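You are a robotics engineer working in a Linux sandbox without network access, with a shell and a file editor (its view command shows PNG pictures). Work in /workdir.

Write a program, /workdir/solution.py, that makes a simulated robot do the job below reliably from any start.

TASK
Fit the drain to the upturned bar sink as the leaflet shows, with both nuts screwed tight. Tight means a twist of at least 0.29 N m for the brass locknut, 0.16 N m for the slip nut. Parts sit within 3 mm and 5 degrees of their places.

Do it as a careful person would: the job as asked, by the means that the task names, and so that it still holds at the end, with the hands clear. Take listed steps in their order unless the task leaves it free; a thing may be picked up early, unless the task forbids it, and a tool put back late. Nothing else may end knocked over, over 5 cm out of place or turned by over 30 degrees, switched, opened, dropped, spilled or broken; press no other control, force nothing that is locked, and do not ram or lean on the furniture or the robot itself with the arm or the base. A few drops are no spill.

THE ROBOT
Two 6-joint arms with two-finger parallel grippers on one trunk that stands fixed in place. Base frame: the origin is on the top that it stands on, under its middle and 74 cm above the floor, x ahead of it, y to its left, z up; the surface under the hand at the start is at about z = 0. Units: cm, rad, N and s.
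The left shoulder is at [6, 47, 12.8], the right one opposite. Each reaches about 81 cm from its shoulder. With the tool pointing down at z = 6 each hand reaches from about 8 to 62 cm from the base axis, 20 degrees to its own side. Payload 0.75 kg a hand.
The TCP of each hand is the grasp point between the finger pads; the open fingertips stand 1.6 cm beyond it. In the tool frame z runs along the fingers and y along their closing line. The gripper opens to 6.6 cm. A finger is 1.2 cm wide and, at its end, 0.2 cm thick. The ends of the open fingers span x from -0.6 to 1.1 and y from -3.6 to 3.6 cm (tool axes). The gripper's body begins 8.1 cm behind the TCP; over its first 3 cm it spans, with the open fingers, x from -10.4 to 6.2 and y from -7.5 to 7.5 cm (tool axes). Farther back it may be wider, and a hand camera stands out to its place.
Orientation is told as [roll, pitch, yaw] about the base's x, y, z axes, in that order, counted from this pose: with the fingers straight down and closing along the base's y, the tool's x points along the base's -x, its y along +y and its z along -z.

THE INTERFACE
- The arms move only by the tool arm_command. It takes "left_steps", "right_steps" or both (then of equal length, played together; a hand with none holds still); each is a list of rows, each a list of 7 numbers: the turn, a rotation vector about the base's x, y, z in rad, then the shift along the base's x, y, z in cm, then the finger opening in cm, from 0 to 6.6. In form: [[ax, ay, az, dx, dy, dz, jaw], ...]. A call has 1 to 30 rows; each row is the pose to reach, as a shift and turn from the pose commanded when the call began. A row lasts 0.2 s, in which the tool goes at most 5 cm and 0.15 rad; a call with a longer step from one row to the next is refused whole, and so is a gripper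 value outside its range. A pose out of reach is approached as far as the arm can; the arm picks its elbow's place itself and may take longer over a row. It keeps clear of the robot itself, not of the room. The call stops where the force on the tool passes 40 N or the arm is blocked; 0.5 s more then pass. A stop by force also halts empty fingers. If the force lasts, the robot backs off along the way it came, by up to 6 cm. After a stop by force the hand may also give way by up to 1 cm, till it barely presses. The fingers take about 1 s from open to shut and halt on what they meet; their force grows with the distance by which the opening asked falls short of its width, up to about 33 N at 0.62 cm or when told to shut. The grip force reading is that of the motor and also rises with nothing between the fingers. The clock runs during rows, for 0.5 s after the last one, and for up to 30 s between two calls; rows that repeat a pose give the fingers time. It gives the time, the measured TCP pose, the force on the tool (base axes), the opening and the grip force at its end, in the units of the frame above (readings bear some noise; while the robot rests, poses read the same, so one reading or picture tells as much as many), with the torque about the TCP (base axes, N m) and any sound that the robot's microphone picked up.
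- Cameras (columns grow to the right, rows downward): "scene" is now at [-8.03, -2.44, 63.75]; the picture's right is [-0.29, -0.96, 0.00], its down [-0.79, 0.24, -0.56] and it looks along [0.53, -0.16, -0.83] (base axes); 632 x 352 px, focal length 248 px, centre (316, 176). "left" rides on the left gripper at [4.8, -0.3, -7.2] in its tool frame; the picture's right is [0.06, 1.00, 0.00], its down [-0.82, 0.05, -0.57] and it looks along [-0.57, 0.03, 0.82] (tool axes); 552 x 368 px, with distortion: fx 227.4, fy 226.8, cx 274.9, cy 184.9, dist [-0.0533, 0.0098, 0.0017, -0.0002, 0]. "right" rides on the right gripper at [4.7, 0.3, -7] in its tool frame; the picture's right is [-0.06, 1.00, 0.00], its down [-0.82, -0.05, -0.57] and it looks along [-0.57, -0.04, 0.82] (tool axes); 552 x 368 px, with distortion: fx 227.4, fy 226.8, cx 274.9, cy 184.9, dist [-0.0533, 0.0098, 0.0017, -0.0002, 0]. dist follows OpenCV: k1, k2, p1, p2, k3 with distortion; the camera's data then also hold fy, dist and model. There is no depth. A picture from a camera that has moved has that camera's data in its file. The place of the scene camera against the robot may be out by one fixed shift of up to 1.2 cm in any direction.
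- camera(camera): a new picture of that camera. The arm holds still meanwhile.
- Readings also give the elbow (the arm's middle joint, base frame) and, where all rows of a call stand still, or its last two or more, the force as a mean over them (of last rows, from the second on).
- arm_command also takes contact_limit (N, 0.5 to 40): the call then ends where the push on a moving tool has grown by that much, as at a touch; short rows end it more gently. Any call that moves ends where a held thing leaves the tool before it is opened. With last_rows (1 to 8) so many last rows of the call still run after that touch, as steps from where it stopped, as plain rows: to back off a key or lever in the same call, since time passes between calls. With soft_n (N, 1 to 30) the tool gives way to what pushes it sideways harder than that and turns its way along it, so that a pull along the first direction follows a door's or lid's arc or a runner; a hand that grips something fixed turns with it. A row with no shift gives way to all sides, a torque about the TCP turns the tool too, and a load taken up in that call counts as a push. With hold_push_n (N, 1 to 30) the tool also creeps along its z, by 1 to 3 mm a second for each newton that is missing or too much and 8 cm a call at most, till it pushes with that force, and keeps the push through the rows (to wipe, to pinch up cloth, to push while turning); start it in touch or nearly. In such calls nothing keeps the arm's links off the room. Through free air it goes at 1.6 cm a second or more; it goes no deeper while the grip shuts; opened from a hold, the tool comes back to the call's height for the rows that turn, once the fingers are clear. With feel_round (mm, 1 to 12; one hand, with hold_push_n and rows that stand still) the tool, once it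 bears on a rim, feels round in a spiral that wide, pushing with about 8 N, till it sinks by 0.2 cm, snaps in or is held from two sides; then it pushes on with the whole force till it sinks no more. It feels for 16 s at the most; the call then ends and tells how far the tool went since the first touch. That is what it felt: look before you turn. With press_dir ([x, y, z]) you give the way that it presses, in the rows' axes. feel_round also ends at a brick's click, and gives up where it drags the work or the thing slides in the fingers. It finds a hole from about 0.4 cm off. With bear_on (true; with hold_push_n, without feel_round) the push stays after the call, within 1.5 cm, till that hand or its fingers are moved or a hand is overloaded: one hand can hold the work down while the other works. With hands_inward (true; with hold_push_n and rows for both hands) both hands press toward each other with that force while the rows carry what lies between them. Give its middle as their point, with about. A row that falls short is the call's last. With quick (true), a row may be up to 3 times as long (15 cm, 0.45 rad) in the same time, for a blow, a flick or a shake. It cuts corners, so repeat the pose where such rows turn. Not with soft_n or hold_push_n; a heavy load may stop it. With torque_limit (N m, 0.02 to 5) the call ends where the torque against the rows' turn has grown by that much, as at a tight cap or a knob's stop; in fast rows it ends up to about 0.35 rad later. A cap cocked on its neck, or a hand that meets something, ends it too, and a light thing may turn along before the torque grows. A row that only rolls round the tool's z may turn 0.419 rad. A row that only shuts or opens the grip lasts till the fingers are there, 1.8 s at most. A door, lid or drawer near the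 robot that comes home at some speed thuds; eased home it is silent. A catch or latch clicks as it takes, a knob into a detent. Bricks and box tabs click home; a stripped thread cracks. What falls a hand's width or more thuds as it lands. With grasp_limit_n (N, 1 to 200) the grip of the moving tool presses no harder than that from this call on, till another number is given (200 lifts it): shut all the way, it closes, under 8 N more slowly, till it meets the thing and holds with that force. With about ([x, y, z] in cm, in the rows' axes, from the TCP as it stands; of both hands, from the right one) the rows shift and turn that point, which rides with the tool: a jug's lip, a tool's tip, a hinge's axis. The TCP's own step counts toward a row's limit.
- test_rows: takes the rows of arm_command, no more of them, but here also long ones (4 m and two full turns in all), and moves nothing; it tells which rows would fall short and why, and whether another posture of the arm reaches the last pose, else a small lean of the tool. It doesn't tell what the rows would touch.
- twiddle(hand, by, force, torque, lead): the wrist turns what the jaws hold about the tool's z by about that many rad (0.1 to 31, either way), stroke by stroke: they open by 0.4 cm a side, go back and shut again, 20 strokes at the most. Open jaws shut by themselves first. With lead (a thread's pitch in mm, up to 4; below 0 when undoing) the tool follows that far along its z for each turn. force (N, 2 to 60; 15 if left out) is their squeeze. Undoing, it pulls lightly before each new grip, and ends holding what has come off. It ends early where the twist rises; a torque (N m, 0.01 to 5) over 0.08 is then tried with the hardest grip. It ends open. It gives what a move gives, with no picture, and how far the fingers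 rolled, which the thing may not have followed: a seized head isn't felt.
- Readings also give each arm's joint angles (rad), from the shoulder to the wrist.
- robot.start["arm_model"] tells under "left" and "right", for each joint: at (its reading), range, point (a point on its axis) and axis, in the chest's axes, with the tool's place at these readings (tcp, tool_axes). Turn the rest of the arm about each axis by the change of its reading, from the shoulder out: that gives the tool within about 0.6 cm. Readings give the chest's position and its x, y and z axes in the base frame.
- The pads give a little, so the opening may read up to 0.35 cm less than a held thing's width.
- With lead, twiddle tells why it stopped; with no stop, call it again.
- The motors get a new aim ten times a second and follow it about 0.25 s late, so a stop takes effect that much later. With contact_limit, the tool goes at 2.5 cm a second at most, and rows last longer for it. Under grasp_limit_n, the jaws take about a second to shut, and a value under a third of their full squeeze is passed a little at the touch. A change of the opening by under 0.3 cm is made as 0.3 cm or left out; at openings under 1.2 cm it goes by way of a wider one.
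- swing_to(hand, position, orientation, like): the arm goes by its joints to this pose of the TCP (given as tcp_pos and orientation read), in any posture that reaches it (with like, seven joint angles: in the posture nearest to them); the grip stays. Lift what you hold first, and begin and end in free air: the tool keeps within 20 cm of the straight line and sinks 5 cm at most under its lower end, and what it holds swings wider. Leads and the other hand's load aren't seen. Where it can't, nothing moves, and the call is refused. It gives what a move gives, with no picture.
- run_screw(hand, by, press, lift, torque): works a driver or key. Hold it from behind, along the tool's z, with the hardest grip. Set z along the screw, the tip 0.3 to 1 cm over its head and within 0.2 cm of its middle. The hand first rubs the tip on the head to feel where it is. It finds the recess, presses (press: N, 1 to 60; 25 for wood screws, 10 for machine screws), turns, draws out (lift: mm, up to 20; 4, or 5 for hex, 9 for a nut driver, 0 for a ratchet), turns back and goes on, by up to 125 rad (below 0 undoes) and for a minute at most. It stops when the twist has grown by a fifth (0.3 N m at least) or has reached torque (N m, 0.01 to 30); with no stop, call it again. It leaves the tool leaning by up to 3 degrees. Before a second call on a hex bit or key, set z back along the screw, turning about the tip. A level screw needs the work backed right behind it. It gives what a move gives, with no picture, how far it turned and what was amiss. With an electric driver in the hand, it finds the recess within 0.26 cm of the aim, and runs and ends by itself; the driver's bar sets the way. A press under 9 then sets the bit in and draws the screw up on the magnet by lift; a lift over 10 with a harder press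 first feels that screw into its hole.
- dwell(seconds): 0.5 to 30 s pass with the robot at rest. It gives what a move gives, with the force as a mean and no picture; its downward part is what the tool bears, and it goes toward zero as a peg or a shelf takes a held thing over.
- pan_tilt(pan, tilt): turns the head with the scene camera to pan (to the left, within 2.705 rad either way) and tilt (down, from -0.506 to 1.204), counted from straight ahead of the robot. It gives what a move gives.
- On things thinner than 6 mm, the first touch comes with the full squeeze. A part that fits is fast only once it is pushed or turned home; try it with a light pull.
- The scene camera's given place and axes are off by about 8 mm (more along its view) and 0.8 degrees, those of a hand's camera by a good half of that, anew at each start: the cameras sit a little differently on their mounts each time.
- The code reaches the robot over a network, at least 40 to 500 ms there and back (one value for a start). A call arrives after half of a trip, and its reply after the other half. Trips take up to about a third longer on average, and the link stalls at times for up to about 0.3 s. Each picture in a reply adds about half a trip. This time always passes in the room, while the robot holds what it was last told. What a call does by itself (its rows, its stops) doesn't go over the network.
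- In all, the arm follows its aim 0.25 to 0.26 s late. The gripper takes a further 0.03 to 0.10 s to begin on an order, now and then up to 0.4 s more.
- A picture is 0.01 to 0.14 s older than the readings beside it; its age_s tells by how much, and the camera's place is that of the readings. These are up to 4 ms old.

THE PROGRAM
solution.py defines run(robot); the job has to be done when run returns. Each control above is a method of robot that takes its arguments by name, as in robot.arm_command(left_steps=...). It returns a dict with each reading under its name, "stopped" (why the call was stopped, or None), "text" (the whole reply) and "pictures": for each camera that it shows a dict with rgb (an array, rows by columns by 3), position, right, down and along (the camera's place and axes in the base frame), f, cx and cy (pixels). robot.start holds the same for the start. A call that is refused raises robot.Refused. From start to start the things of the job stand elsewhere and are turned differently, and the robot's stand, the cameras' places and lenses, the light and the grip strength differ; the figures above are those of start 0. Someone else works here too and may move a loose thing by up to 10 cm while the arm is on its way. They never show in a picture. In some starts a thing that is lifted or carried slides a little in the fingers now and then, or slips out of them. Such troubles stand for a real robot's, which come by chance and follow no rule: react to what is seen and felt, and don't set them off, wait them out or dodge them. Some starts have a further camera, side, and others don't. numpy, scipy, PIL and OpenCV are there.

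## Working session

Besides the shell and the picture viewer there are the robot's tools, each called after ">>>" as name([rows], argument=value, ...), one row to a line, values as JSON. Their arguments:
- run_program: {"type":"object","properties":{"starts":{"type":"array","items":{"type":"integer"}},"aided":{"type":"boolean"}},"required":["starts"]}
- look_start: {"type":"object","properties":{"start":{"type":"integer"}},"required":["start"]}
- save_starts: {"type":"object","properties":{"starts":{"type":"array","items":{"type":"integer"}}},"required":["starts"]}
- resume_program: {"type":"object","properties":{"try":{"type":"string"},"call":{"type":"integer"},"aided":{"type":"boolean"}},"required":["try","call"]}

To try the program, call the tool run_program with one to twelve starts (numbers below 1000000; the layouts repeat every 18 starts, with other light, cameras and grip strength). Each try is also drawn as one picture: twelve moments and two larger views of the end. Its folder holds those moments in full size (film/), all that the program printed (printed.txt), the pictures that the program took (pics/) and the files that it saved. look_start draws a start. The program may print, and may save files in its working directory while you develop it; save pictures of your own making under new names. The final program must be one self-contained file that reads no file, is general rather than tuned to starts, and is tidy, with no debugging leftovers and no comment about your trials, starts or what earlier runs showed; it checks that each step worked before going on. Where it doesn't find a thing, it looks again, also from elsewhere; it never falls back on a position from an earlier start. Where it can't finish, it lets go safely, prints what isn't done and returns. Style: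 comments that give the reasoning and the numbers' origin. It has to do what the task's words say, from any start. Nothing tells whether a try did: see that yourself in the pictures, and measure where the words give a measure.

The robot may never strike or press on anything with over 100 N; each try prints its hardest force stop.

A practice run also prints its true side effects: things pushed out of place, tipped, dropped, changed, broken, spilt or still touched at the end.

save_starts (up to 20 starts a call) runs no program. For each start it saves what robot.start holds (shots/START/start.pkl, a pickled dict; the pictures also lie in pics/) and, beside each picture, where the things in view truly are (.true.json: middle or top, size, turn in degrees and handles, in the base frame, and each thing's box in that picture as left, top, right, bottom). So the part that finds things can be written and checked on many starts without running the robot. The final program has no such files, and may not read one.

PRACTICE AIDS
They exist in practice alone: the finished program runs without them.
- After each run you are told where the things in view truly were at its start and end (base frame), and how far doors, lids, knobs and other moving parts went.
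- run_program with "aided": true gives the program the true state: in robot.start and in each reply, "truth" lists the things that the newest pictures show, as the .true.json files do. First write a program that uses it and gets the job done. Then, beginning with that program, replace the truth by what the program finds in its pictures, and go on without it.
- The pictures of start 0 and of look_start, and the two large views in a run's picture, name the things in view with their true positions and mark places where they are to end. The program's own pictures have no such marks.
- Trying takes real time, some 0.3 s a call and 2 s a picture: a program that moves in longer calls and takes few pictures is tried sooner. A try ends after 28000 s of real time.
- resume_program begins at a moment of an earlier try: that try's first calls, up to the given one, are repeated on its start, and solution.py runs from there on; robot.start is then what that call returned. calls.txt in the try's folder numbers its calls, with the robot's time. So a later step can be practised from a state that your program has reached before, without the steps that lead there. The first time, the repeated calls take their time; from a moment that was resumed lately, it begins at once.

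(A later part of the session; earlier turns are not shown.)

```bash
cd /workdir && cat src/a_arm.py
```

```text
"""Fit the drain to the upturned bar sink, in the order that the leaflet shows.

The arms' readings are degrees and centimetres off, and the fits leave about a
millimetre.  So every picture of the hand cameras serves two ends: it finds the
parts, which are all bodies of revolution of known outline, and it calibrates
the arm that took it.  Units: cm, rad, N.  Poses are 4 x 4 matrices.
"""
from collections import Counter
from functools import partial

import cv2
import numpy as np
from scipy.linalg import block_diag
from scipy.spatial.transform import Rotation

X, Y, Z = np.eye(3)


class Trouble(Exception):
    """A step that cannot be finished; the text says why."""


class Mishap(Trouble):
    """A step that went wrong in a way that another go may put right."""


# --------------------------------------------------------------------- poses

def spin(vector):
    return cv2.Rodrigues(np.asarray(vector, float))[0]


def spin_of(matrix):
    return Rotation.from_matrix(matrix).as_rotvec()


def pose(turn=np.eye(3), place=(0, 0, 0)):
    result = np.eye(4)
    result[:3, :3], result[:3, 3] = turn, place
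    return result


def moved(start, shift):
    return pose(start[:3, :3], start[:3, 3] + shift)


def inverse(frame):
    return pose(frame[:3, :3].T, -frame[:3, :3].T @ frame[:3, 3])


def carry(frame, points):
    return np.asarray(points) @ frame[:3, :3].T + frame[:3, 3]


def between(first, last, share):
    turn = spin(share * spin_of(last[:3, :3] @ first[:3, :3].T))
    return pose(turn @ first[:3, :3], first[:3, 3] + share * (last[:3, 3] - first[:3, 3]))


def length(vector):
    return np.linalg.norm(vector, axis=-1)


def tilt(frame):
    return np.arccos(np.clip(frame[2, 2], -1, 1))


def tipped(azimuth, angle):
    return spin(Z * azimuth) @ spin(Y * angle)


def heading(azimuth, lean=0.0):
    """Tool axes with the fingers down, leaning towards the azimuth about their closing line."""
    return tipped(azimuth, np.pi - lean)


# ----------------------------------------------------------------------- arm

OPEN = 6.6
# Links and joint ranges as robot.start["arm_model"] has them, with the arm straight up.
LINKS = np.array([[0, 0, 0], [5.95, 0, 30], [0, 0, 30], [0, 0, 0], [0, 0, 0], [0, 0, 19.98]])
JOINT_AXES = np.array([Z, Y, Y, Z, Y, Z])
LOWEST = np.array([-3.05, -1.81, 0.22, -3.05, -1.83, -3.05])
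HIGHEST = np.array([3.05, 1.22, 3.10, 3.05, 2.19, 3.05])
# A joint comes to rest anywhere within this band of its aim (dry friction, rad) ...
FRICTION = np.array([7, 14, 13, 3, 6, 7]) * 1e-3
# ... and the band's middle hangs below the aim by this much per cm of the weight's lever.
SAG = np.array([0, 0.33, 0.33, 0.5, 0.5, 0]) * 1e-3
# A joint's miss below this shifts the tool by about half a millimetre, and is let be.
NEAR_ENOUGH = np.array([1, 1.5, 2, 3, 3, 3]) * 1e-3
# What is unknown about an arm, with its likely size.
OFFSET, FLEX, STAND, TIP, CAM_TURN, CAM_SHIFT = (
    slice(0, 6), slice(6, 12), slice(12, 15), slice(15, 18), slice(18, 21), slice(21, 24))
DOUBT = np.r_[0.02, 0.03, 0.03, 0.05, 0.05, 0.05,  1e-7, 1e-4, 1e-4, 3e-4, 3e-4, 1e-7,
              [0.7] * 3, 0.005, 0.005, 1e-6, [0.007] * 3, [0.45] * 3]


class Arm:
    """One arm: its calibration, and moves that are given as true poses of the TCP."""

    def __init__(self, robot, side):
        self.robot, self.side = robot, side
        self.shoulder = np.array([6, 47 if side == "left" else -47, 12.8])
        self.error = np.zeros(len(DOUBT))
        self.jaw = OPEN
        self.drag = np.array([-FRICTION, FRICTION])
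        self.table_tone = (0.25, 0.25, 4.6)
        self.reply = robot.start
        self.told_mounts = [inverse(self.read_pose()) @ told_pose(robot.start["pictures"][side])]
        self.aim, self.sure = self.aim_for(self.angles), False

    def chain(self, angles):
        """The tool's pose at these angles, and each joint's place and axis."""
        turn, place, places, axes = np.eye(3), self.shoulder, [], []
        for angle, axis, link in zip(angles, JOINT_AXES, LINKS):
            places.append(place)
            axes.append(turn @ axis)
            turn = turn @ spin(axis * angle)
            place = place + turn @ link
        return pose(turn, place), np.array(places), np.array(axes)

    def unchain(self, tool):
        """The angles for a pose, elbow up; beyond reach the arm comes out straight."""
        wrist = carry(tool, -LINKS[5]) - self.shoulder
        upper, fore = length(LINKS[1]), length(LINKS[2])
        crank = np.arctan2(LINKS[1, 0], LINKS[1, 2])
        bend = np.arccos(np.clip((wrist @ wrist - upper**2 - fore**2) / (2 * upper * fore), -1, 1))
        swing = np.arctan2(wrist[1], wrist[0])
        lift = np.arctan2(length(wrist[:2]), wrist[2]) - crank - np.arctan2(
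            fore * np.sin(bend), upper + fore * np.cos(bend))
        rest = (spin(Z * swing) @ spin(Y * (lift + bend + crank))).T @ tool[:3, :3]
        return np.array([swing, lift, bend + crank, np.arctan2(rest[1, 2], rest[0, 2]),
                         np.arccos(np.clip(rest[2, 2], -1, 1)), np.arctan2(rest[2, 1], -rest[2, 0])])

    def levers(self, angles):
        """The weight's lever about each joint: the hand, and half as much at the elbow."""
        tool, places, axes = self.chain(angles)
        result = (np.cross(Z, carry(tool, -14 * Z) - places) * axes).sum(1)
        result[1] += 0.5 * np.cross(Z, places[2] - places[1]) @ axes[1]
        return result

    def stand(self):
        return pose(spin(self.error[TIP]), self.shoulder + self.error[STAND]) @ pose(place=-self.shoulder)

    def true_angles(self, angles):
        return angles + self.error[OFFSET] + self.error[FLEX] * self.levers(angles)

    def tool_at(self, angles):
        return self.stand() @ self.chain(self.true_angles(angles))[0]

    def angles_for(self, tool):
        """What the joints read when the tool truly has this pose."""
        angles = self.unchain(inverse(self.stand()) @ tool) - self.error[OFFSET]
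        return angles - self.error[FLEX] * self.levers(angles)

    def ease(self, tool):
        """How freely the arm moves at a pose: the elbow's bend (rad), or less near a joint's end.

        A straight wrist, or one over the shoulder, counts as an end too: joints whirl there.
        So does an upper arm that leans out sideways past the arm's own foot: a wall may be there.
        """
        true = self.unchain(inverse(self.stand()) @ tool)
        angles = true - self.error[OFFSET]
        wrist = length((carry(tool, -LINKS[5]) - self.shoulder)[:2])
        outward = LINKS[1, 2] * np.sin(true[1]) * np.sin(true[0]) * np.sign(self.shoulder[1])
        return min(min(true[2], angles[2]) - LOWEST[2], 2.5 * (HIGHEST - angles).min(), 1.5 * (angles[4] - 0.1),
                   2.5 * np.delete(angles - LOWEST, 2).min(), wrist / 10 - 0.7, 1 - outward / 10)

    @property
    def mount(self):
        return remount(self.told_mounts[0], np.r_[self.error[CAM_TURN], self.error[CAM_SHIFT]])

    def reading(self, name):
        return np.array(self.reply[f"{self.side}_{name}"], float)

    def read_pose(self):
        turn = Rotation.from_euler("xyz", self.reading("orientation")).as_matrix()
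        return pose(turn @ heading(0), self.reading("tcp_pos"))

    @property
    def angles(self):
        return self.unchain(self.read_pose())

    @property
    def tool(self):
        return self.tool_at(self.angles)

    def aim_for(self, angles):
        return self.chain(angles - SAG * self.levers(angles))[0]

    def find_aim(self):
        """Rows count from the commanded pose, which no reading gives, and which a stop shifts.

        In free air, come to it from both sides: friction's misses cancel in the mean.
        """
        middle, swing, rests = self.aimed, 3 * FRICTION * [1, 1, -1, 1, 1, 1], []
        for sense in (1, -1):
            if not self.play([middle + sense * share * swing for share in (0.5, 1, 1, 0.6, 0.25, 0)]):
                return
            rests.append(self.angles)
        note("aim", self.side, (np.mean(rests, 0) - middle) * 1e3, (rests[0] - rests[1]) * 500, self.drag.mean(0) * 1e3)
        self.aim, self.sure = self.aim_for(np.mean(rests, 0)), True
        self.drag -= self.drag.mean(0)

    def rows(self, path):
        return [[*map(float, spin_of(aim[:3, :3] @ self.aim[:3, :3].T)),
                 *map(float, aim[:3, 3] - self.aim[:3, 3]), float(self.jaw)]
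                for aim in map(self.aim_for, path)]

    def command(self, rows, **options):
        self.reply = self.robot.arm_command(**{self.side + "_steps": rows}, **options)
        if self.reply["stopped"] or "out of reach" in self.reply["text"]:
            # The robot then takes the pose that it has reached for its command.
            self.aim, self.sure = self.read_pose(), False
            return False
        return True

    def play(self, path, finer=True):
        """Run through joint angles, one set a row.  Tells whether the arm got through."""
        for first in range(0, len(path), 30):
            part = path[first:first + 30]
            try:
                if not self.command(self.rows(part)):
                    return False
            except self.robot.Refused:
                if not finer:
                    raise
                rest = [self.aimed, *path[first:]]
                return self.play([a + (b - a) * k / 3 for a, b in zip(rest, rest[1:]) for k in (1, 2, 3)], False)
            self.aim = self.aim_for(part[-1])
        return True

    @property
    def aimed(self):
        """The angles round which the arm rests under its present aim."""
        angles = self.unchain(self.aim)
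        return angles + SAG * self.levers(angles + SAG * self.levers(angles))

    def line(self, first, last):
        """Joint angles on the way from pose to pose, finely spaced.

        Where the arm swings, the wrist goes in an arc round the shoulder, since a straight line
        past it would throw the elbow out; it rolls the way round that its range allows.
        """
        change = self.angles_for(last) - self.angles_for(first)
        yaw, shares = change[0] - change[5], np.linspace(0, 1, 25)
        unrolled = pose(spin(-Z * yaw) @ last[:3, :3], last[:3, 3])
        tools = [between(first, unrolled, share) for share in shares]
        tools = [pose(spin(Z * yaw * share) @ tool[:3, :3], tool[:3, 3]) for tool, share in zip(tools, shares)]
        if abs(yaw) + abs(change[0]) > 0.3:
            wrists = [(carry(tool, -LINKS[5]) - self.shoulder) * [1, 1, 0] for tool in tools]
            growth = length(wrists[-1]) / length(wrists[0]) - 1
            swing = np.arctan2(*wrists[-1][1::-1]) - np.arctan2(*wrists[0][1::-1])
            tools = [moved(tool, spin(Z * swing * share) @ wrists[0] * (1 + growth * share) - wrist)
                     for tool, wrist, share in zip(tools, wrists, shares)]
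        return [self.angles_for(tool) for tool in tools]

    def go(self, *stops, stride=3.5):
        """Go through poses in free air, in rows that start and end gently and keep a row's limits."""
        stops = (self.tool_at(self.aimed),) + stops
        path = []
        for first, last in zip(stops, stops[1:]):
            fine = np.array(self.line(first, last))
            tools = [self.chain(angles)[0] for angles in fine]
            rows = np.cumsum([0] + [max(length(b[:3, 3] - a[:3, 3]) / stride, 1e-4,
                                        length(spin_of(b[:3, :3] @ a[:3, :3].T)) / 0.125) for a, b in zip(tools, tools[1:])])
            speed = np.r_[0.35, 0.7, np.ones(max(int(rows[-1]) - 1, 0)), 0.7, 0.35] if rows[-1] > 0.5 else [1]
            if rows[-1] > 0.01:
                marks = rows[-1] * np.cumsum(speed) / np.sum(speed)
                path += list(np.transpose([np.interp(marks, rows, joint) for joint in fine.T]))
        return self.play(path)

    def nudge(self, tool, stride=0.6):
        """Go straight to a pose close by, with each joint's aim ahead by what its friction swallows."""
        now, first = self.angles, self.tool
        way = self.angles_for(tool) - now
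        lag, sense, forward = self.aimed - now, np.sign(way), (way > 0).astype(int)
        drag = sense * self.drag[forward, range(6)]
        # A joint that is still behind keeps its lead, so it is pushed harder with each go, within a bound.
        lead = sense * np.clip(sense * lag, drag - 0.15 * FRICTION, drag + 1.5 * FRICTION)
        count = 1 + int(np.ceil(max(length(tool[:3, 3] - first[:3, 3]) / stride, np.abs(way).max() / 0.1)))
        moving = np.abs(way) > NEAR_ENOUGH
        through = self.play([np.where(moving, self.angles_for(between(first, tool, share)) + lead, now + lag)
                             for share in np.arange(1, count + 1) / count])
        slid = moving & (sense * (self.angles - now) > np.maximum(3e-3, 0.6 * np.abs(way)))
        if through:
            met = sense * np.clip(sense * (self.aimed - self.angles), -0.5 * FRICTION, 2.5 * FRICTION)
            self.drag[forward, range(6)] += 0.5 * slid * (met - sense * drag)
        return through

    def settle(self, tool, sideways=0.07, upward=0.15, goes=6):
        """Nudge until the TCP is at a pose within these cm.  Gives what it still misses by."""
        for _ in range(goes):
            miss = self.tool[:3, 3] - tool[:3, 3]
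            turn = length(spin_of(self.tool[:3, :3] @ tool[:3, :3].T))
            if length(miss[:2]) < sideways and abs(miss[2]) < upward and turn < 0.015 or not self.nudge(tool):
                break
        return self.tool[:3, 3] - tool[:3, 3]

    def centred(self, tool):
        """The angles to aim at so that friction leaves the arm nearest to a pose, whichever way it comes."""
        return self.angles_for(tool) + self.drag.mean(0)

    def set_jaw(self, opening, force=200):
        """Open or shut the fingers where the hand stands."""
        self.jaw = opening
        self.command([[0] * 6 + [float(opening)]] * 2, grasp_limit_n=force)


def squared_up(frame):
    left, _, right = np.linalg.svd(frame[:3, :3])
    return pose(left @ right, frame[:3, 3])


def told_pose(picture):
    """Where the robot believes the camera of a picture to be."""
    return squared_up(pose(np.c_[picture["right"], picture["down"], picture["along"]], picture["position"]))


def remount(mount, change):
    return pose(spin(change[:3]) @ mount[:3, :3], mount[:3, 3] + change[3:])
```

```bash
cd /workdir && cat src/b_see.py
```

```text
# -------------------------------------------------------------------- shapes

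class Shape:
    """A body of revolution: its outline as (radius, height), counter-clockwise.

    rims and walls name the corners and the sides (by their first corner) that
    show as edges; rest is the height of what it lies on when laid out; stands are
    the tilts at which it can lie on the bare table, as far as they look different.
    """
    CELL = 0.02

    def __init__(self, name, outline, rims, walls=(), colour=None, rest=0.0, stands=(0,)):
        self.name, self.rims, self.walls, self.colour = name, rims, walls, colour
        self.rest, self.stands, self.outline = rest, stands, np.array(outline, float)
        self.hull = np.vstack([revolve(corner, np.arange(16) * np.pi / 8) for corner in self.outline])
        self.radius, self.top = self.outline.max(0)
        self.floor = self.outline[:, 1].min() - 0.1
        self.middle = Z * np.mean(self.outline[list(rims), 1])
        cells = np.round((self.outline - [0, self.floor]) / self.CELL).astype(np.int32)
        section = np.zeros(cells.max(0)[::-1] + 6, np.uint8)
        cv2.fillPoly(section, [cells], 1)
        self.section = cv2.erode(section, np.ones((3, 3), np.uint8)) > 0
        self.sides = np.roll(self.outline, -1, 0) - self.outline
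        self.least_quality = 0.62 if colour else 0.45
        self.two_ended = np.pi in stands
        # From this far the camera has all of it between the fingers.
        self.close_up = 22 if self.radius > 5 else 15

    def stances(self, azimuths, propped=False):
        """The poses in which the shape can lie on the table, or lean on something, with its middle over the origin."""
        turns = [tipped(azimuth, angle) for angle in self.stands + (0.5,) * propped
                 for azimuth in (azimuths if angle % np.pi else [0])]
        return [pose(turn, -turn @ self.middle * [1, 1, 0] - Z * (self.hull @ turn[2]).min()) for turn in turns]

    def reverse(self, frame):
        """The pose that fills the same room, end for end."""
        return frame @ pose(spin(Y * np.pi), Z * self.top)

    def shows(self, points, eye):
        """Which points (in the shape's own axes) the body leaves open to the eye."""
        ways = (eye - points) / length(eye - points)[:, None]
        # Only rays through the ball round the body are followed, from where they may enter it.
        centre, ball = Z * (self.top + self.floor) / 2, np.hypot(self.radius, (self.top - self.floor) / 2)
        nearest = ((centre - points) * ways).sum(1)
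        near = (length(points + nearest[:, None] * ways - centre) < ball) & (nearest > -ball)
        steps = np.r_[np.arange(0.05, 1, 0.05), np.arange(1, 2 * ball, max(0.12, ball / 50))]
        steps = np.minimum(np.maximum(nearest - ball, 0)[near, None] + steps, length(eye - points)[near, None])
        probes = points[near, None] + steps[..., None] * ways[near, None]
        rows = np.clip((probes[..., 2] - self.floor) / self.CELL + 0.5, 0, self.section.shape[0] - 1)
        columns = np.minimum(length(probes[..., :2]) / self.CELL + 0.5, self.section.shape[1] - 1)
        shown = np.ones(len(points), bool)
        shown[near] = ~self.section[rows.astype(int), columns.astype(int)].any(1)
        return shown

    def edges(self, eye, focal, spacing=3.0):
        """Points on the edges that the eye sees, about spacing pixels apart, and their tangents."""
        pixel = length(eye - self.middle) / focal
        points, tangents = [], []
        for k in self.rims:
            count = int(np.clip(2 * np.pi * self.outline[k, 0] / (spacing * pixel), 14, 110))
            around = np.arange(count) * 2 * np.pi / count
            rim, tangent = revolve(self.outline[k], around), revolve((1, 0), around + np.pi / 2)
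            across = np.cross(eye - rim, tangent)
            faces = [revolve(self.sides[j], around) for j in (k - 1, k)]
            widths = np.array([(face * across).sum(1) / length(across) for face in faces])
            # A crease next to a face under 3 pixels wide melts into the edge beyond that face.
            clear = (widths[0] * widths[1] < 0) | (np.abs(widths).min(0) > 3 * pixel)
            points.append(rim[clear])
            tangents.append(tangent[clear])
        for k in self.walls:
            corner, side = self.outline[k], self.sides[k]
            cosine = (corner[0] + side[0] * (eye[2] - corner[1]) / side[1]) / max(length(eye[:2]), 1e-6)
            if abs(cosine) < 1:
                count = int(np.clip(length(side) * length(eye[:2]) / length(eye) / (spacing * pixel), 1, 30))
                along = corner + side * ((np.arange(count) + 0.5) / count)[:, None]
                for sign in (-1, 1):
                    around = np.full(count, np.arctan2(eye[1], eye[0]) + sign * np.arccos(cosine))
                    points.append(revolve(along.T, around))
                    tangents.append(revolve(side / length(side), around))
        points, tangents = np.vstack(points), np.vstack(tangents)
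        shown = self.shows(points, eye)
        return points[shown], tangents[shown]

    def patches(self, eye):
        """Points on the faces that the eye sees, and just beside the body.  Inner walls lie in shade, and are left out."""
        around = np.arange(12) * np.pi / 6
        faces = np.vstack([revolve(corner + side * share, around) for corner, side in zip(self.outline, self.sides)
                           if length(side) > 0.3 and side[1] > -0.3
                           for share in ((0.5,) if length(side) < 3 else (0.2, 0.5, 0.8))])
        beside = [revolve((radius, 0), around) for radius in (self.radius + 0.7, self.outline[:, 0].min() - 0.7)]
        if self.top > 2 * self.radius:
            flanks = np.arctan2(eye[1], eye[0]) + np.array([-1, 1]) * np.pi / 2
            beside += [revolve((self.radius + 0.7, height), flanks) for height in np.arange(1, self.top)]
        beside = np.vstack(beside)
        return faces[self.shows(faces, eye)], beside[self.shows(beside, eye)]


def revolve(point, around):
    radius, height = point
    return np.stack([radius * np.cos(around), radius * np.sin(around), height + 0 * around], 1)


# Outlines measured from close pictures.  The strainer's heights count from its top.
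GASKET = Shape("rubber gasket", [(4.4, 0), (5.6, 0), (5.6, 0.4), (4.4, 0.4)], range(4), colour="black", rest=1.6)
RING = Shape("friction ring", [(4.4, 0), (5.6, 0), (5.6, 0.2), (4.4, 0.2)], range(4), colour="red", rest=1.6)
CUP = Shape("pressure cup", [(4.5, 0), (5.5, 0), (5.5, 0.27), (4.75, 0.27), (4.75, 2.07), (2.85, 3.9), (2.85, 5.2),
                             (2.45, 5.2), (2.45, 3.87), (4.5, 1.8)], (1, 2, 4, 5, 6, 7, 8), (3, 4, 5), "steel",
            stands=(0, 2.13, np.pi))
LOCKNUT = Shape("locknut", [(2.5, 0), (2.95, 0), (2.95, 1.1), (2.5, 1.1)], range(4), (1,), "brass", stands=(0, 1.57))
WASHER = Shape("sealing washer", [(1.18, 0), (1.45, 0), (1.55, 0.7), (2.05, 0.7), (2.05, 0.95), (1.55, 0.95),
                                  (1.42, 1.65), (1.18, 1.65)], (0, 3, 4, 6, 7), colour="blue", stands=(0, 0.8))
TAILPIECE = Shape("tailpiece", [(1.6, 0), (2.05, 0), (2.05, 0.2), (1.9, 0.2), (1.89, 7.78), (1.75, 8), (1.58, 8)],
                  (0, 1, 4, 6), (3,), "white", stands=(0, 1.59, np.pi))
SLIP_NUT = Shape("slip nut", [(2.2, 0), (2.6, 0), (2.51, 1.6), (1.96, 1.6), (1.96, 1.3), (2.2, 1.3)], range(4),
                 colour="white", stands=(0, 1.57, np.pi))
STRAINER = Shape("strainer", [(0, -8.8), (4.25, -8.8), (4.23, -6.94), (4.16, -6.55), (2.32, -4.88), (2.35, -1.87),
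                              (2.1, -1.57), (2.09, -0.17), (2.01, 0), (1.66, 0), (1.65, -1.77), (0, -1.77)],
                 (2, 3, 4, 8, 9), (1, 4, 6), rest=19.96)
# The bowl is square; as something that hides other things, a drum of its mean width will do.
BOWL = Shape("sink", [(0, -20), (12, -20), (11, -8.9), (0, -8.9)], (2,))
PARTS = (GASKET, RING, CUP, LOCKNUT, WASHER, TAILPIECE, SLIP_NUT)


# ------------------------------------------------------------------ pictures

# Straight edges of one finger's outline, in tool axes with y counted from the jaw's
# half opening; the side on which the finger lies; how many points to try on each.
FINGER_EDGES = (((0.872, 0.012, 1.616), (0.152, 0.004, 1.610), -1, 6),
                ((-0.048, -0.010, 1.767), (-2.230, 0.590, -4.307), -1, 30),
                ((0.924, 0.277, 1.422), (1.738, 2.011, -2.609), 1, 20),
                ((1.765, 0.797, -5.125), (0.695, 0.762, -5.129), 1, 12),
                ((1.068, 0.585, -4.323), (1.791, 0.618, -5.086), -1, 8))
FINGER_OUTLINE = np.array([(-2.6, 0.68, -5.3), (-1.3, 0.34, -1.8), (0, 0, 1.62), (0.95, 0, 1.62), (0.95, 0.22, 1.62),
                           (1.85, 2.1, -2.8)])


def sample(image, pixels, how=cv2.INTER_LINEAR):
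    flat = np.reshape(pixels, (-1, 2)).astype(np.float32)
    values = [cv2.remap(image, flat[None, k:k + 30000], None, how, borderMode=cv2.BORDER_CONSTANT)[0]
              for k in range(0, len(flat), 30000)]
    return np.concatenate(values or [[]]).reshape(pixels.shape[:-1] + image.shape[2:])


def peak(values, index):
    """How far a parabola through a sampled peak puts it beside its sample."""
    rows = np.arange(len(index))
    before, at, after = values[rows, index - 1], values[rows, index], values[rows, index + 1]
    return np.clip(0.5 * (before - after) / np.minimum(before - 2 * at + after, -1e-6), -0.5, 0.5)


def ramp(values, low, high):
    return np.clip((values - low) / (high - low), 0, 1)


class View:
    """One picture of a hand's camera."""

    def __init__(self, arm, picture):
        self.arm, self.sightings, self.blockers = arm, {}, []
        arm.told_mounts.append(inverse(arm.read_pose()) @ told_pose(picture))
        self.angles = arm.unchain(told_pose(picture) @ inverse(squared_up(np.mean(arm.told_mounts, 0))))
        self.opening = float(arm.reading("opening"))
        self.focal = np.array([picture["f"], picture.get("fy", picture["f"])], np.float32)
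        self.centre = np.array([picture["cx"], picture["cy"]], np.float32)
        self.dist = np.array(picture.get("dist", np.zeros(5)), np.float32)
        self.image = cv2.GaussianBlur(picture["rgb"].astype(np.float32), (0, 0), 0.6)

    @property
    def camera(self):
        return self.arm.tool_at(self.angles) @ self.arm.mount

    def project(self, points):
        """Pixels of points in camera axes; far beside the picture for what the lens cannot see."""
        depth = np.maximum(points[..., 2], 1e-3)
        x, y = points[..., 0] / depth, points[..., 1] / depth
        square = np.minimum(x * x + y * y, 4)
        k1, k2, p1, p2, k3 = self.dist
        bulge = 1 + square * (k1 + square * (k2 + square * k3))
        warp = np.stack([2 * p1 * x * y + p2 * (square + 2 * x * x), p1 * (square + 2 * y * y) + 2 * p2 * x * y], -1)
        flat = np.stack([x, y], -1) * bulge[..., None] + warp * (square < 4)[..., None]
        return np.clip(flat * self.focal + self.centre, -5000, 5000)

    def normals(self, points, tangents):
        along = self.project(points + 0.02 * tangents) - self.project(points)
        return along[..., ::-1] * [1, -1] / (length(along)[..., None] + 1e-9)

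    def prepare(self):
        """Blank out the fingers, and work out the edges' direction at every pixel."""
        height, width = self.image.shape[:2]
        free = np.ones((height, width), np.uint8)
        for sign in (-1, 1):
            outline = (FINGER_OUTLINE + Y * self.opening / 2) * [1, sign, 1]
            pixels = self.project(carry(inverse(self.arm.mount), outline))
            border = self.centre[0] + sign * 2 * width
            corners = [(border, pixels[-1, 1]), (border, 2 * height), (pixels[0, 0], 2 * height)]
            cv2.fillPoly(free, [np.round(np.vstack([pixels, corners])).astype(np.int32)], 0)
        self.free = cv2.erode(free, np.ones((9, 9), np.uint8), borderValue=0).astype(np.float32)
        across, down = (cv2.Sobel(self.image, cv2.CV_32F, *way) / 8 for way in ((1, 0), (0, 1)))
        xx, yy, xy = ((a * b).mean(2) for a, b in ((across, across), (down, down), (across, down)))
        # Twice the gradient's angle, so that dark on light and light on dark count alike;
        # its length fades under some 3 grey levels a pixel, which is the grain's size.
        self.grain = np.dstack([xx - yy, 2 * xy]) / (xx + yy + 9)[..., None] * self.free[..., None]
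        self.colours = self.judge_colours()

    def forget(self):
        """Keep the sightings, and free the memory of the picture."""
        self.image = self.free = self.grain = self.colours = None

    def edge_score(self, pixels, normals, grain=None):
        """For each row of pixels: how well edges with these normals run there, from 0 to about 1."""
        doubled = np.stack([normals[..., 0]**2 - normals[..., 1]**2, 2 * normals[..., 0] * normals[..., 1]], -1)
        seen = sample(self.free, pixels).sum(-1)
        agreement = (sample(self.grain if grain is None else grain, pixels) * doubled).sum((-1, -2))
        return agreement / np.maximum(seen, 0.55 * pixels.shape[-2])

    def in_sight(self, points, but=None):
        """Which points (camera axes) neither the fingers nor the known things hide."""
        shown = sample(self.free, self.project(points)) > 0.99
        for shape, frame in self.blockers:
            if shape is not but:
                own = inverse(frame)
                shown[shown] = shape.shows(carry(own, points[shown]), own[:3, 3])
        return shown

    def template(self, shape, guess, spacing=3.0):
        """The edge points and tangents of a shape that should show (camera axes), and their share of all."""
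        points, tangents = shape.edges(inverse(guess)[:3, 3], self.focal[0], spacing)
        shown = self.in_sight(carry(guess, points), shape)
        return carry(guess, points[shown]), tangents[shown] @ guess[:3, :3].T, shown.mean()

    def best_shift(self, shape, guess, shifts):
        """The shift (camera axes) that lays a shape's outline best on the edges.  Gives the pose and its score."""
        points, tangents, _ = self.template(shape, guess, 4.5)
        if len(points) < 8:
            return guess, 0.0
        normals = self.normals(points, tangents)
        scores = np.concatenate([self.edge_score(self.project((points + some[:, None]).astype(np.float32)), normals)
                                 for some in np.array_split(shifts, 1 + len(shifts) // 400)])
        return moved(guess, shifts[scores.argmax()]), scores.max()

    def slide(self, shape, guess, sideways, deep):
        """The best place for a shape within so many cm across and along the line of sight."""
        middle = carry(guess, shape.middle)
        sight = middle / length(middle)
        right = np.cross(Y, sight) / length(np.cross(Y, sight))
        # Steps that shift the outline by 1.5 pixels, sideways or by its change of size.
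        step = 1.5 * length(middle) / self.focal[0]
        across, along = steps_within(sideways, step), steps_within(deep, step * length(middle) / shape.radius)
< truncated lines 251-255 >
...5, reach + 1.6, 0.5)
        beside = normals[:, ::-1] * [1, -1]
        lines = pixels[:, None] + steps[:, None] * normals[:, None]
        profile = np.mean([sample(self.image, lines + side * beside[:, None], cv2.INTER_CUBIC)
                           for side in (-1.2, 0, 1.2)], 0)
        slope = length(profile[:, 2:] - profile[:, :-2]) / np.sqrt(3)
        inner = slope[:, 1:-1]
        merit = ((inner >= slope[:, :-2]) & (inner > slope[:, 2:]) & (inner > 1.8)) * np.sqrt(inner) \
            * np.exp(-(steps[2:-2] / reach)**2)
        best = merit.argmax(1) + 1
        return steps[best + 1] + 0.5 * peak(slope, best), slope[np.arange(len(best)), best] * (merit.max(1) > 0)

    def fit(self, shape, guess, tilt_doubt=0.04, shift_doubt=2 * np.eye(3)):
        """Draw a shape's outline onto the picture's edges.  Gives a Sighting, or None.

        The doubts tell how far the guess may be off: about the shape's x and y, and along three directions.
        """
        found = guess
        prior = np.linalg.inv(block_diag(shift_doubt @ shift_doubt.T, np.eye(2) * np.square(tilt_doubt)))
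        for reach in (3.5, 2.5, 2, 1.5):
            points, tangents, share = self.template(shape, found)
            if len(points) < 16 or share < 0.15:
                return None
            own, pixels, normals = carry(inverse(found), points), self.project(points), self.normals(points, tangents)
            distance, strength = self.find_edges(pixels, normals, reach)
            aims = (pixels * normals).sum(1) + distance

            def misses(frame):
                return (self.project(carry(frame, own)) * normals).sum(1) - aims
            for _ in range(3):
                miss = misses(found)
                slopes = np.stack([misses(nudged(found, shape, step)) - miss for step in 1e-4 * np.eye(5)], 1) / 1e-4
                # Neighbouring points share their errors, so each counts as if 0.8 pixels off.
                weights = np.minimum(strength / 10, 1) / (1 + (3 * miss / reach)**2) / 0.8**2
                firmness = slopes.T @ (slopes * weights[:, None]) + prior
                pull = slopes.T @ (weights * miss) + prior @ difference(guess, found, shape)
                found = nudged(found, shape, -np.linalg.solve(firmness, pull))
        quality = np.mean((np.abs(miss) < 0.8) & (strength > 0))
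        sighting = Sighting(shape, found, np.linalg.inv(firmness), quality, share, self.focal[0])
        # Over 0.5 for a part that is really there; edges that fit by chance seldom run the right way as well.
        sighting.conviction = self.edge_score(self.project(carry(found, own)), normals) * quality * min(1, share / 0.7)
        if shape.top < shape.radius and -1.5 < inverse(found)[2, 3] < shape.top + 1.5:
            # Seen edge on, a nut is just two parallel lines, and the sink has plenty of those.
            sighting.conviction /= 2
        return sighting

    def find(self, shape, guess, reach, tilt_doubt=0.04):
        """A shape within so many cm of a guess, if its outline is there, and its colour too where that is faint."""
        if reach > length(carry(guess, shape.middle)) / self.focal[0]:
            guess = self.slide(shape, guess, reach, reach)[0]
        sighting = self.fit(shape, guess, tilt_doubt)
        if sighting is None or sighting.quality < shape.least_quality:
            return None
        if shape.colour:
            body = carry(sighting.frame, shape.patches(inverse(sighting.frame)[:3, 3])[0])
            body = body[self.in_sight(body, shape)]
            if len(body) and sample(self.colours[shape.colour], self.project(body)).mean() < 0.15:
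                sighting.conviction /= 2
                return sighting if sighting.quality > 0.85 else None
        return sighting

    def find_tipped(self, shape, guess, reach, most=0.3):
        """As find, for a shape that may also have tipped by up to so many rad."""
        found = [self.find(shape, guess, reach, 0.12)]
        if not found[0] or found[0].quality < 0.8:
            tips = np.vstack([revolve((size, 0), np.arange(count) * 2 * np.pi / count)
                              for size, count in ((0.13, 6), (0.3, 10), (0.5, 14), (0.7, 18)) if size <= most])
            slid = [self.slide(shape, nudged(guess, shape, np.r_[0, 0, 0, tip[:2]]), reach, reach) for tip in tips]
            found += [self.find(shape, each, 0, 0.12) for each, _ in sorted(slid, key=lambda each: -each[1])[:4]]
        return max(filter(None, found), key=lambda sighting: sighting.conviction, default=None)

    def find_held(self, shape, held, gripped_turn):
        """A part between the jaws, which mostly slides along the pads, and seldom swivels about their closing line."""
        to_camera = inverse(self.arm.mount)
        # Swivels count from the tilt with which it was gripped, so that the fits' errors cannot add up.
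        guess = to_camera @ pose(gripped_turn, carry(held, shape.middle) - gripped_turn @ shape.middle)
        shifts = lattice(steps_within(1.2, 0.08), 0, steps_within(1.2, 0.08)) @ to_camera[:3, :3].T

        def fitted(start, tilt_doubt):
            return self.fit(shape, start, tilt_doubt, to_camera[:3, :3] * [0.5, 0.06, 0.5])

        def credit(sighting):
            # Of two outlines that fit about as well, the one that has moved less is the likelier.
            if sighting is None:
                return 0
            step = difference(guess, sighting.frame, shape)
            return sighting.quality - 0.07 * length(step[:3]) - min(length(step[3:]), 0.15)
        best = max(fitted(guess, 0.008), fitted(to_camera @ held, 0.015), key=credit)
        for swivel in (0, 0.12, -0.12, 0.25, -0.25):
            start = self.best_shift(shape, nudged(guess, shape, np.r_[0, 0, 0, 0, swivel]), shifts)[0]
            best = max(best, fitted(start, 0.025 if swivel else 0.008), key=credit)
            if credit(best) > 0.7:
                break
        if credit(best) < 0.45:
            best = max(best, self.find_tipped(shape, guess, 1.6), key=credit)
        return best if best and best.quality > 0.45 else None

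    def judge_colours(self):
        """How much each pixel is like each part's colour, judged against the table's own."""
        logs = np.log(cv2.GaussianBlur(self.image, (0, 0), 0.5) + 8)
        tones = np.dstack([logs[..., 0] - logs[..., 1], logs[..., 1] - logs[..., 2], logs[..., 1]])
        red, yellow, _ = tones.transpose(2, 0, 1)
        brown = (self.free > 0) & (np.abs(red - 0.3) < 0.16) & (np.abs(yellow - 0.25) < 0.2)
        if brown.mean() > 0.15:
            self.arm.table_tone = np.median(tones[brown], 0)
        red, yellow, light = (tones - np.float32(self.arm.table_tone)).transpose(2, 0, 1)
        plain = ramp(red, -0.1, -0.18) * ramp(red, -0.6, -0.45) * ramp(yellow, 0.15, 0.0)
        # Polished brass turns nearly white where it mirrors a lamp.
        glare = np.maximum(ramp(light, 0.3, 0.5) * ramp(yellow, -0.25, -0.15), ramp(self.image[..., 0], 200, 235))
        brass = np.maximum(ramp(yellow, 0.15, 0.4) * ramp(red, 0.35, 0.2), 0.7 * glare)
        return {"red": ramp(red, 0.12, 0.28), "blue": ramp(red + yellow, -0.75, -1.1), "brass": brass, "steel": plain,
                "white": plain * ramp(light, -0.45, -0.05), "black": ramp(light, -0.15, -0.35) * ramp(red, -0.03, -0.1),
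                "table": ramp(light, 0.35, 0.15) * ramp(np.hypot(red, yellow), 0.18, 0.1)}

    def search(self, shape, places, stance, blur=0):
        """Try a shape in one stance at all these places.  Gives the likeliest Sightings.

        It goes by colour; or by edges, for a shape without one, or where a blur (pixels) is given to widen them.
        """
        to_camera = inverse(self.camera)
        eye, middles = self.camera[:3, 3], places + carry(stance, shape.middle)
        places = places[(sample(self.free, self.project(carry(to_camera, middles))) > 0) & (length(middles - eye) < 70)]
        bands = 4 * np.round(np.c_[length((eye - places)[:, :2]), eye[2] - places[:, 2]] / 4)
        turns = Rotation.from_rotvec(np.arctan2(*(eye - places)[:, 1::-1].T)[:, None] * Z).as_matrix()
        scores, grain = np.zeros(len(places)), 0.6 * blur * cv2.GaussianBlur(self.grain, (0, 0), blur) if blur else None
        # Should the light falsify its colour, it still stands out from the table; that counts for less.
        masks = np.dstack([self.colours[shape.colour or "steel"], 0.55 * (1 - self.colours["table"])]) * self.free[..., None]
        # Turned to face the camera, the shape looks the same from all places that are equally far from under it.
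        for away, below in np.unique(bands, axis=0):
            chosen = np.flatnonzero((bands == (away, below)).all(1))
            own_eye = carry(inverse(stance), [away + 0.1, 0, below])
            axes = (to_camera[:3, :3] @ turns[chosen]).transpose(0, 2, 1)

            def placed(points):
                return carry(stance, points) @ axes + carry(to_camera, places[chosen])[:, None]
            if shape.colour and not blur:
                body, beside = (sample(masks, self.project(placed(points))).sum(1) / max(len(points), 1)
                                for points in shape.patches(own_eye))
                scores[chosen] = (body - beside).max(1)
            else:
                points, tangents = shape.edges(own_eye, self.focal[0], 7)
                normals = self.normals(placed(points), tangents @ stance[:3, :3].T @ axes)
                scores[chosen] = self.edge_score(self.project(placed(points)), normals, grain)
        results = []
        while len(places) and scores.max() > 0.25 and len(results) < (3 if tilt(stance) else 7):
            best = scores.argmax()
            guess = to_camera @ pose(turns[best], places[best]) @ stance
            guess, score = self.slide(shape, guess, 0.7, 0.06 * length(guess[:3, 3]))
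            sighting = self.fit(shape, guess, 0.15 if tilt(stance) else 0.04)
            if sighting:
                sighting.merit = score * sighting.quality * scores[best] * min(1, sighting.share / 0.55)
            results.append(sighting)
            scores[length(places - places[best]) < shape.radius] = 0
        return list(filter(None, results))


def steps_within(reach, step):
    count = min(int(np.ceil(reach / step)), 14)
    return np.linspace(-reach, reach, 2 * count + 1)


def lattice(*axes):
    return np.reshape(np.meshgrid(*axes), (len(axes), -1)).T


def nudged(frame, shape, step):
    """A shape's pose, shifted in the outer axes and tilted about its own middle."""
    turn = frame[:3, :3] @ spin([step[3], step[4], 0])
    return pose(turn, carry(frame, shape.middle) + step[:3] - turn @ shape.middle)


def difference(first, second, shape):
    """The step of nudged() that leads from one pose to another; a turn about the axis is no step."""
    axis = first[:3, :3].T @ second[:3, 2]
    return np.r_[carry(second, shape.middle) - carry(first, shape.middle), -axis[1], axis[0]]


def stray(first, second, shape):
    """How far a shape's points move from one pose to another, at the most."""
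    step = difference(first, second, shape)
    return length(step[:3]) + length(step[3:]) * max(shape.radius, shape.top / 2)


class Sighting:
    """A shape's pose in a camera's axes, and the covariance of the steps of nudged()."""

    def __init__(self, shape, frame, spread, quality, share, focal):
        self.shape, self.frame, self.quality, self.share = shape, frame, quality, share
        middle = carry(frame, shape.middle)
        pixel = length(middle) / focal
        # Blur and shine shift a whole outline by some 0.2 pixels, however many points it has.
        bias = 0.2 * pixel / shape.radius
        self.spread = spread + np.diag([(0.2 * pixel)**2] * 3 + [(2 * bias)**2] * 2)
        self.spread[:3, :3] += np.outer(middle, middle) * bias**2
        # Where glare wipes out much of an outline, the rest may have caught on the wrong edges.
        self.spread *= 1 + (max(0.85 - quality, 0) / 0.12)**2


def measure_mount(views):
    """The camera's true seat on the hand, from where the open fingers show.

    Gives the change from the told mount, and its covariance.
    """
    view = views[0]
    # The fingers are dark and stay put while all else changes, so the mean shows them alone.
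    image = np.mean([each.image.max(2) for each in views], 0)
    points, tangents, signs = [], [], []
    for first, last, side, count in FINGER_EDGES:
        for sign in (-1, 1):
            points.append((np.linspace(first, last, count) + Y * OPEN / 2) * [1, sign, 1])
            tangents += [np.subtract(last, first) * [1, sign, 1] / length(np.subtract(last, first))] * count
            signs += [side * sign] * count
    points, tangents, signs = np.vstack(points), np.array(tangents), np.array(signs)
    told = view.arm.told_mounts[0]

    def pixels_at(change):
        return view.project(carry(inverse(remount(told, change)), points))

    def normals_at(change):
        mount = remount(told, change)
        return signs[:, None] * view.normals(carry(inverse(mount), points), tangents @ mount[:3, :3])
    logs = np.log(image + 20)
    change = np.zeros(6)
    for reach, blur in ((1.4, 4.0), (0.25, 1.5)):
        soft = cv2.GaussianBlur(logs, (0, 0), blur)
        slope = np.dstack([cv2.Sobel(soft, cv2.CV_32F, 1, 0), cv2.Sobel(soft, cv2.CV_32F, 0, 1)]) * blur
        axis = np.linspace(-reach, reach, 21)
        shifts = change[3:] + lattice(axis, axis, axis)
        pixels = view.project((points - told[:3, 3] - shifts[:, None]) @ told[:3, :3])
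        change[3:] = shifts[np.tanh((sample(slope, pixels) * normals_at(change)).sum(2)).sum(1).argmax()]
    prior = np.diag(np.r_[DOUBT[CAM_TURN], DOUBT[CAM_SHIFT]]**-2)
    for reach in (6, 5, 4, 3, 2, 2):
        pixels, normals = pixels_at(change), normals_at(change)
        steps = np.arange(-reach - 1.5, reach + 1.6, 0.5)
        profile = sample(image, pixels[:, None] + steps[:, None] * normals[:, None], cv2.INTER_CUBIC)
        slope = profile[:, 2:] - profile[:, :-2]
        best = slope[:, 1:-1].argmax(1) + 1
        aims = (pixels * normals).sum(1) + steps[best + 1] + 0.5 * peak(slope, best)
        usable = (slope.max(1) > 3) & (np.abs(pixels - view.centre) < view.centre - 12).all(1)
        for _ in range(3):
            miss = (pixels_at(change) * normals).sum(1) - aims
            slopes = np.stack([(pixels_at(change + step) * normals).sum(1) - aims - miss
                               for step in 1e-5 * np.eye(6)], 1) / 1e-5
            weights = usable / (1 + (4 * miss / reach)**2)
            firmness = slopes.T @ (slopes * weights[:, None]) + prior
            change -= np.linalg.solve(firmness, slopes.T @ (weights * miss) + prior @ change)
    if np.sum(usable & (np.abs(miss) < 1)) < 50:
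        raise Trouble(f"the {view.arm.side} camera does not show the fingers")
    return change, np.linalg.inv(firmness) + np.diag([0.001] * 3 + [0.04, 0.02, 0.03])**2
```

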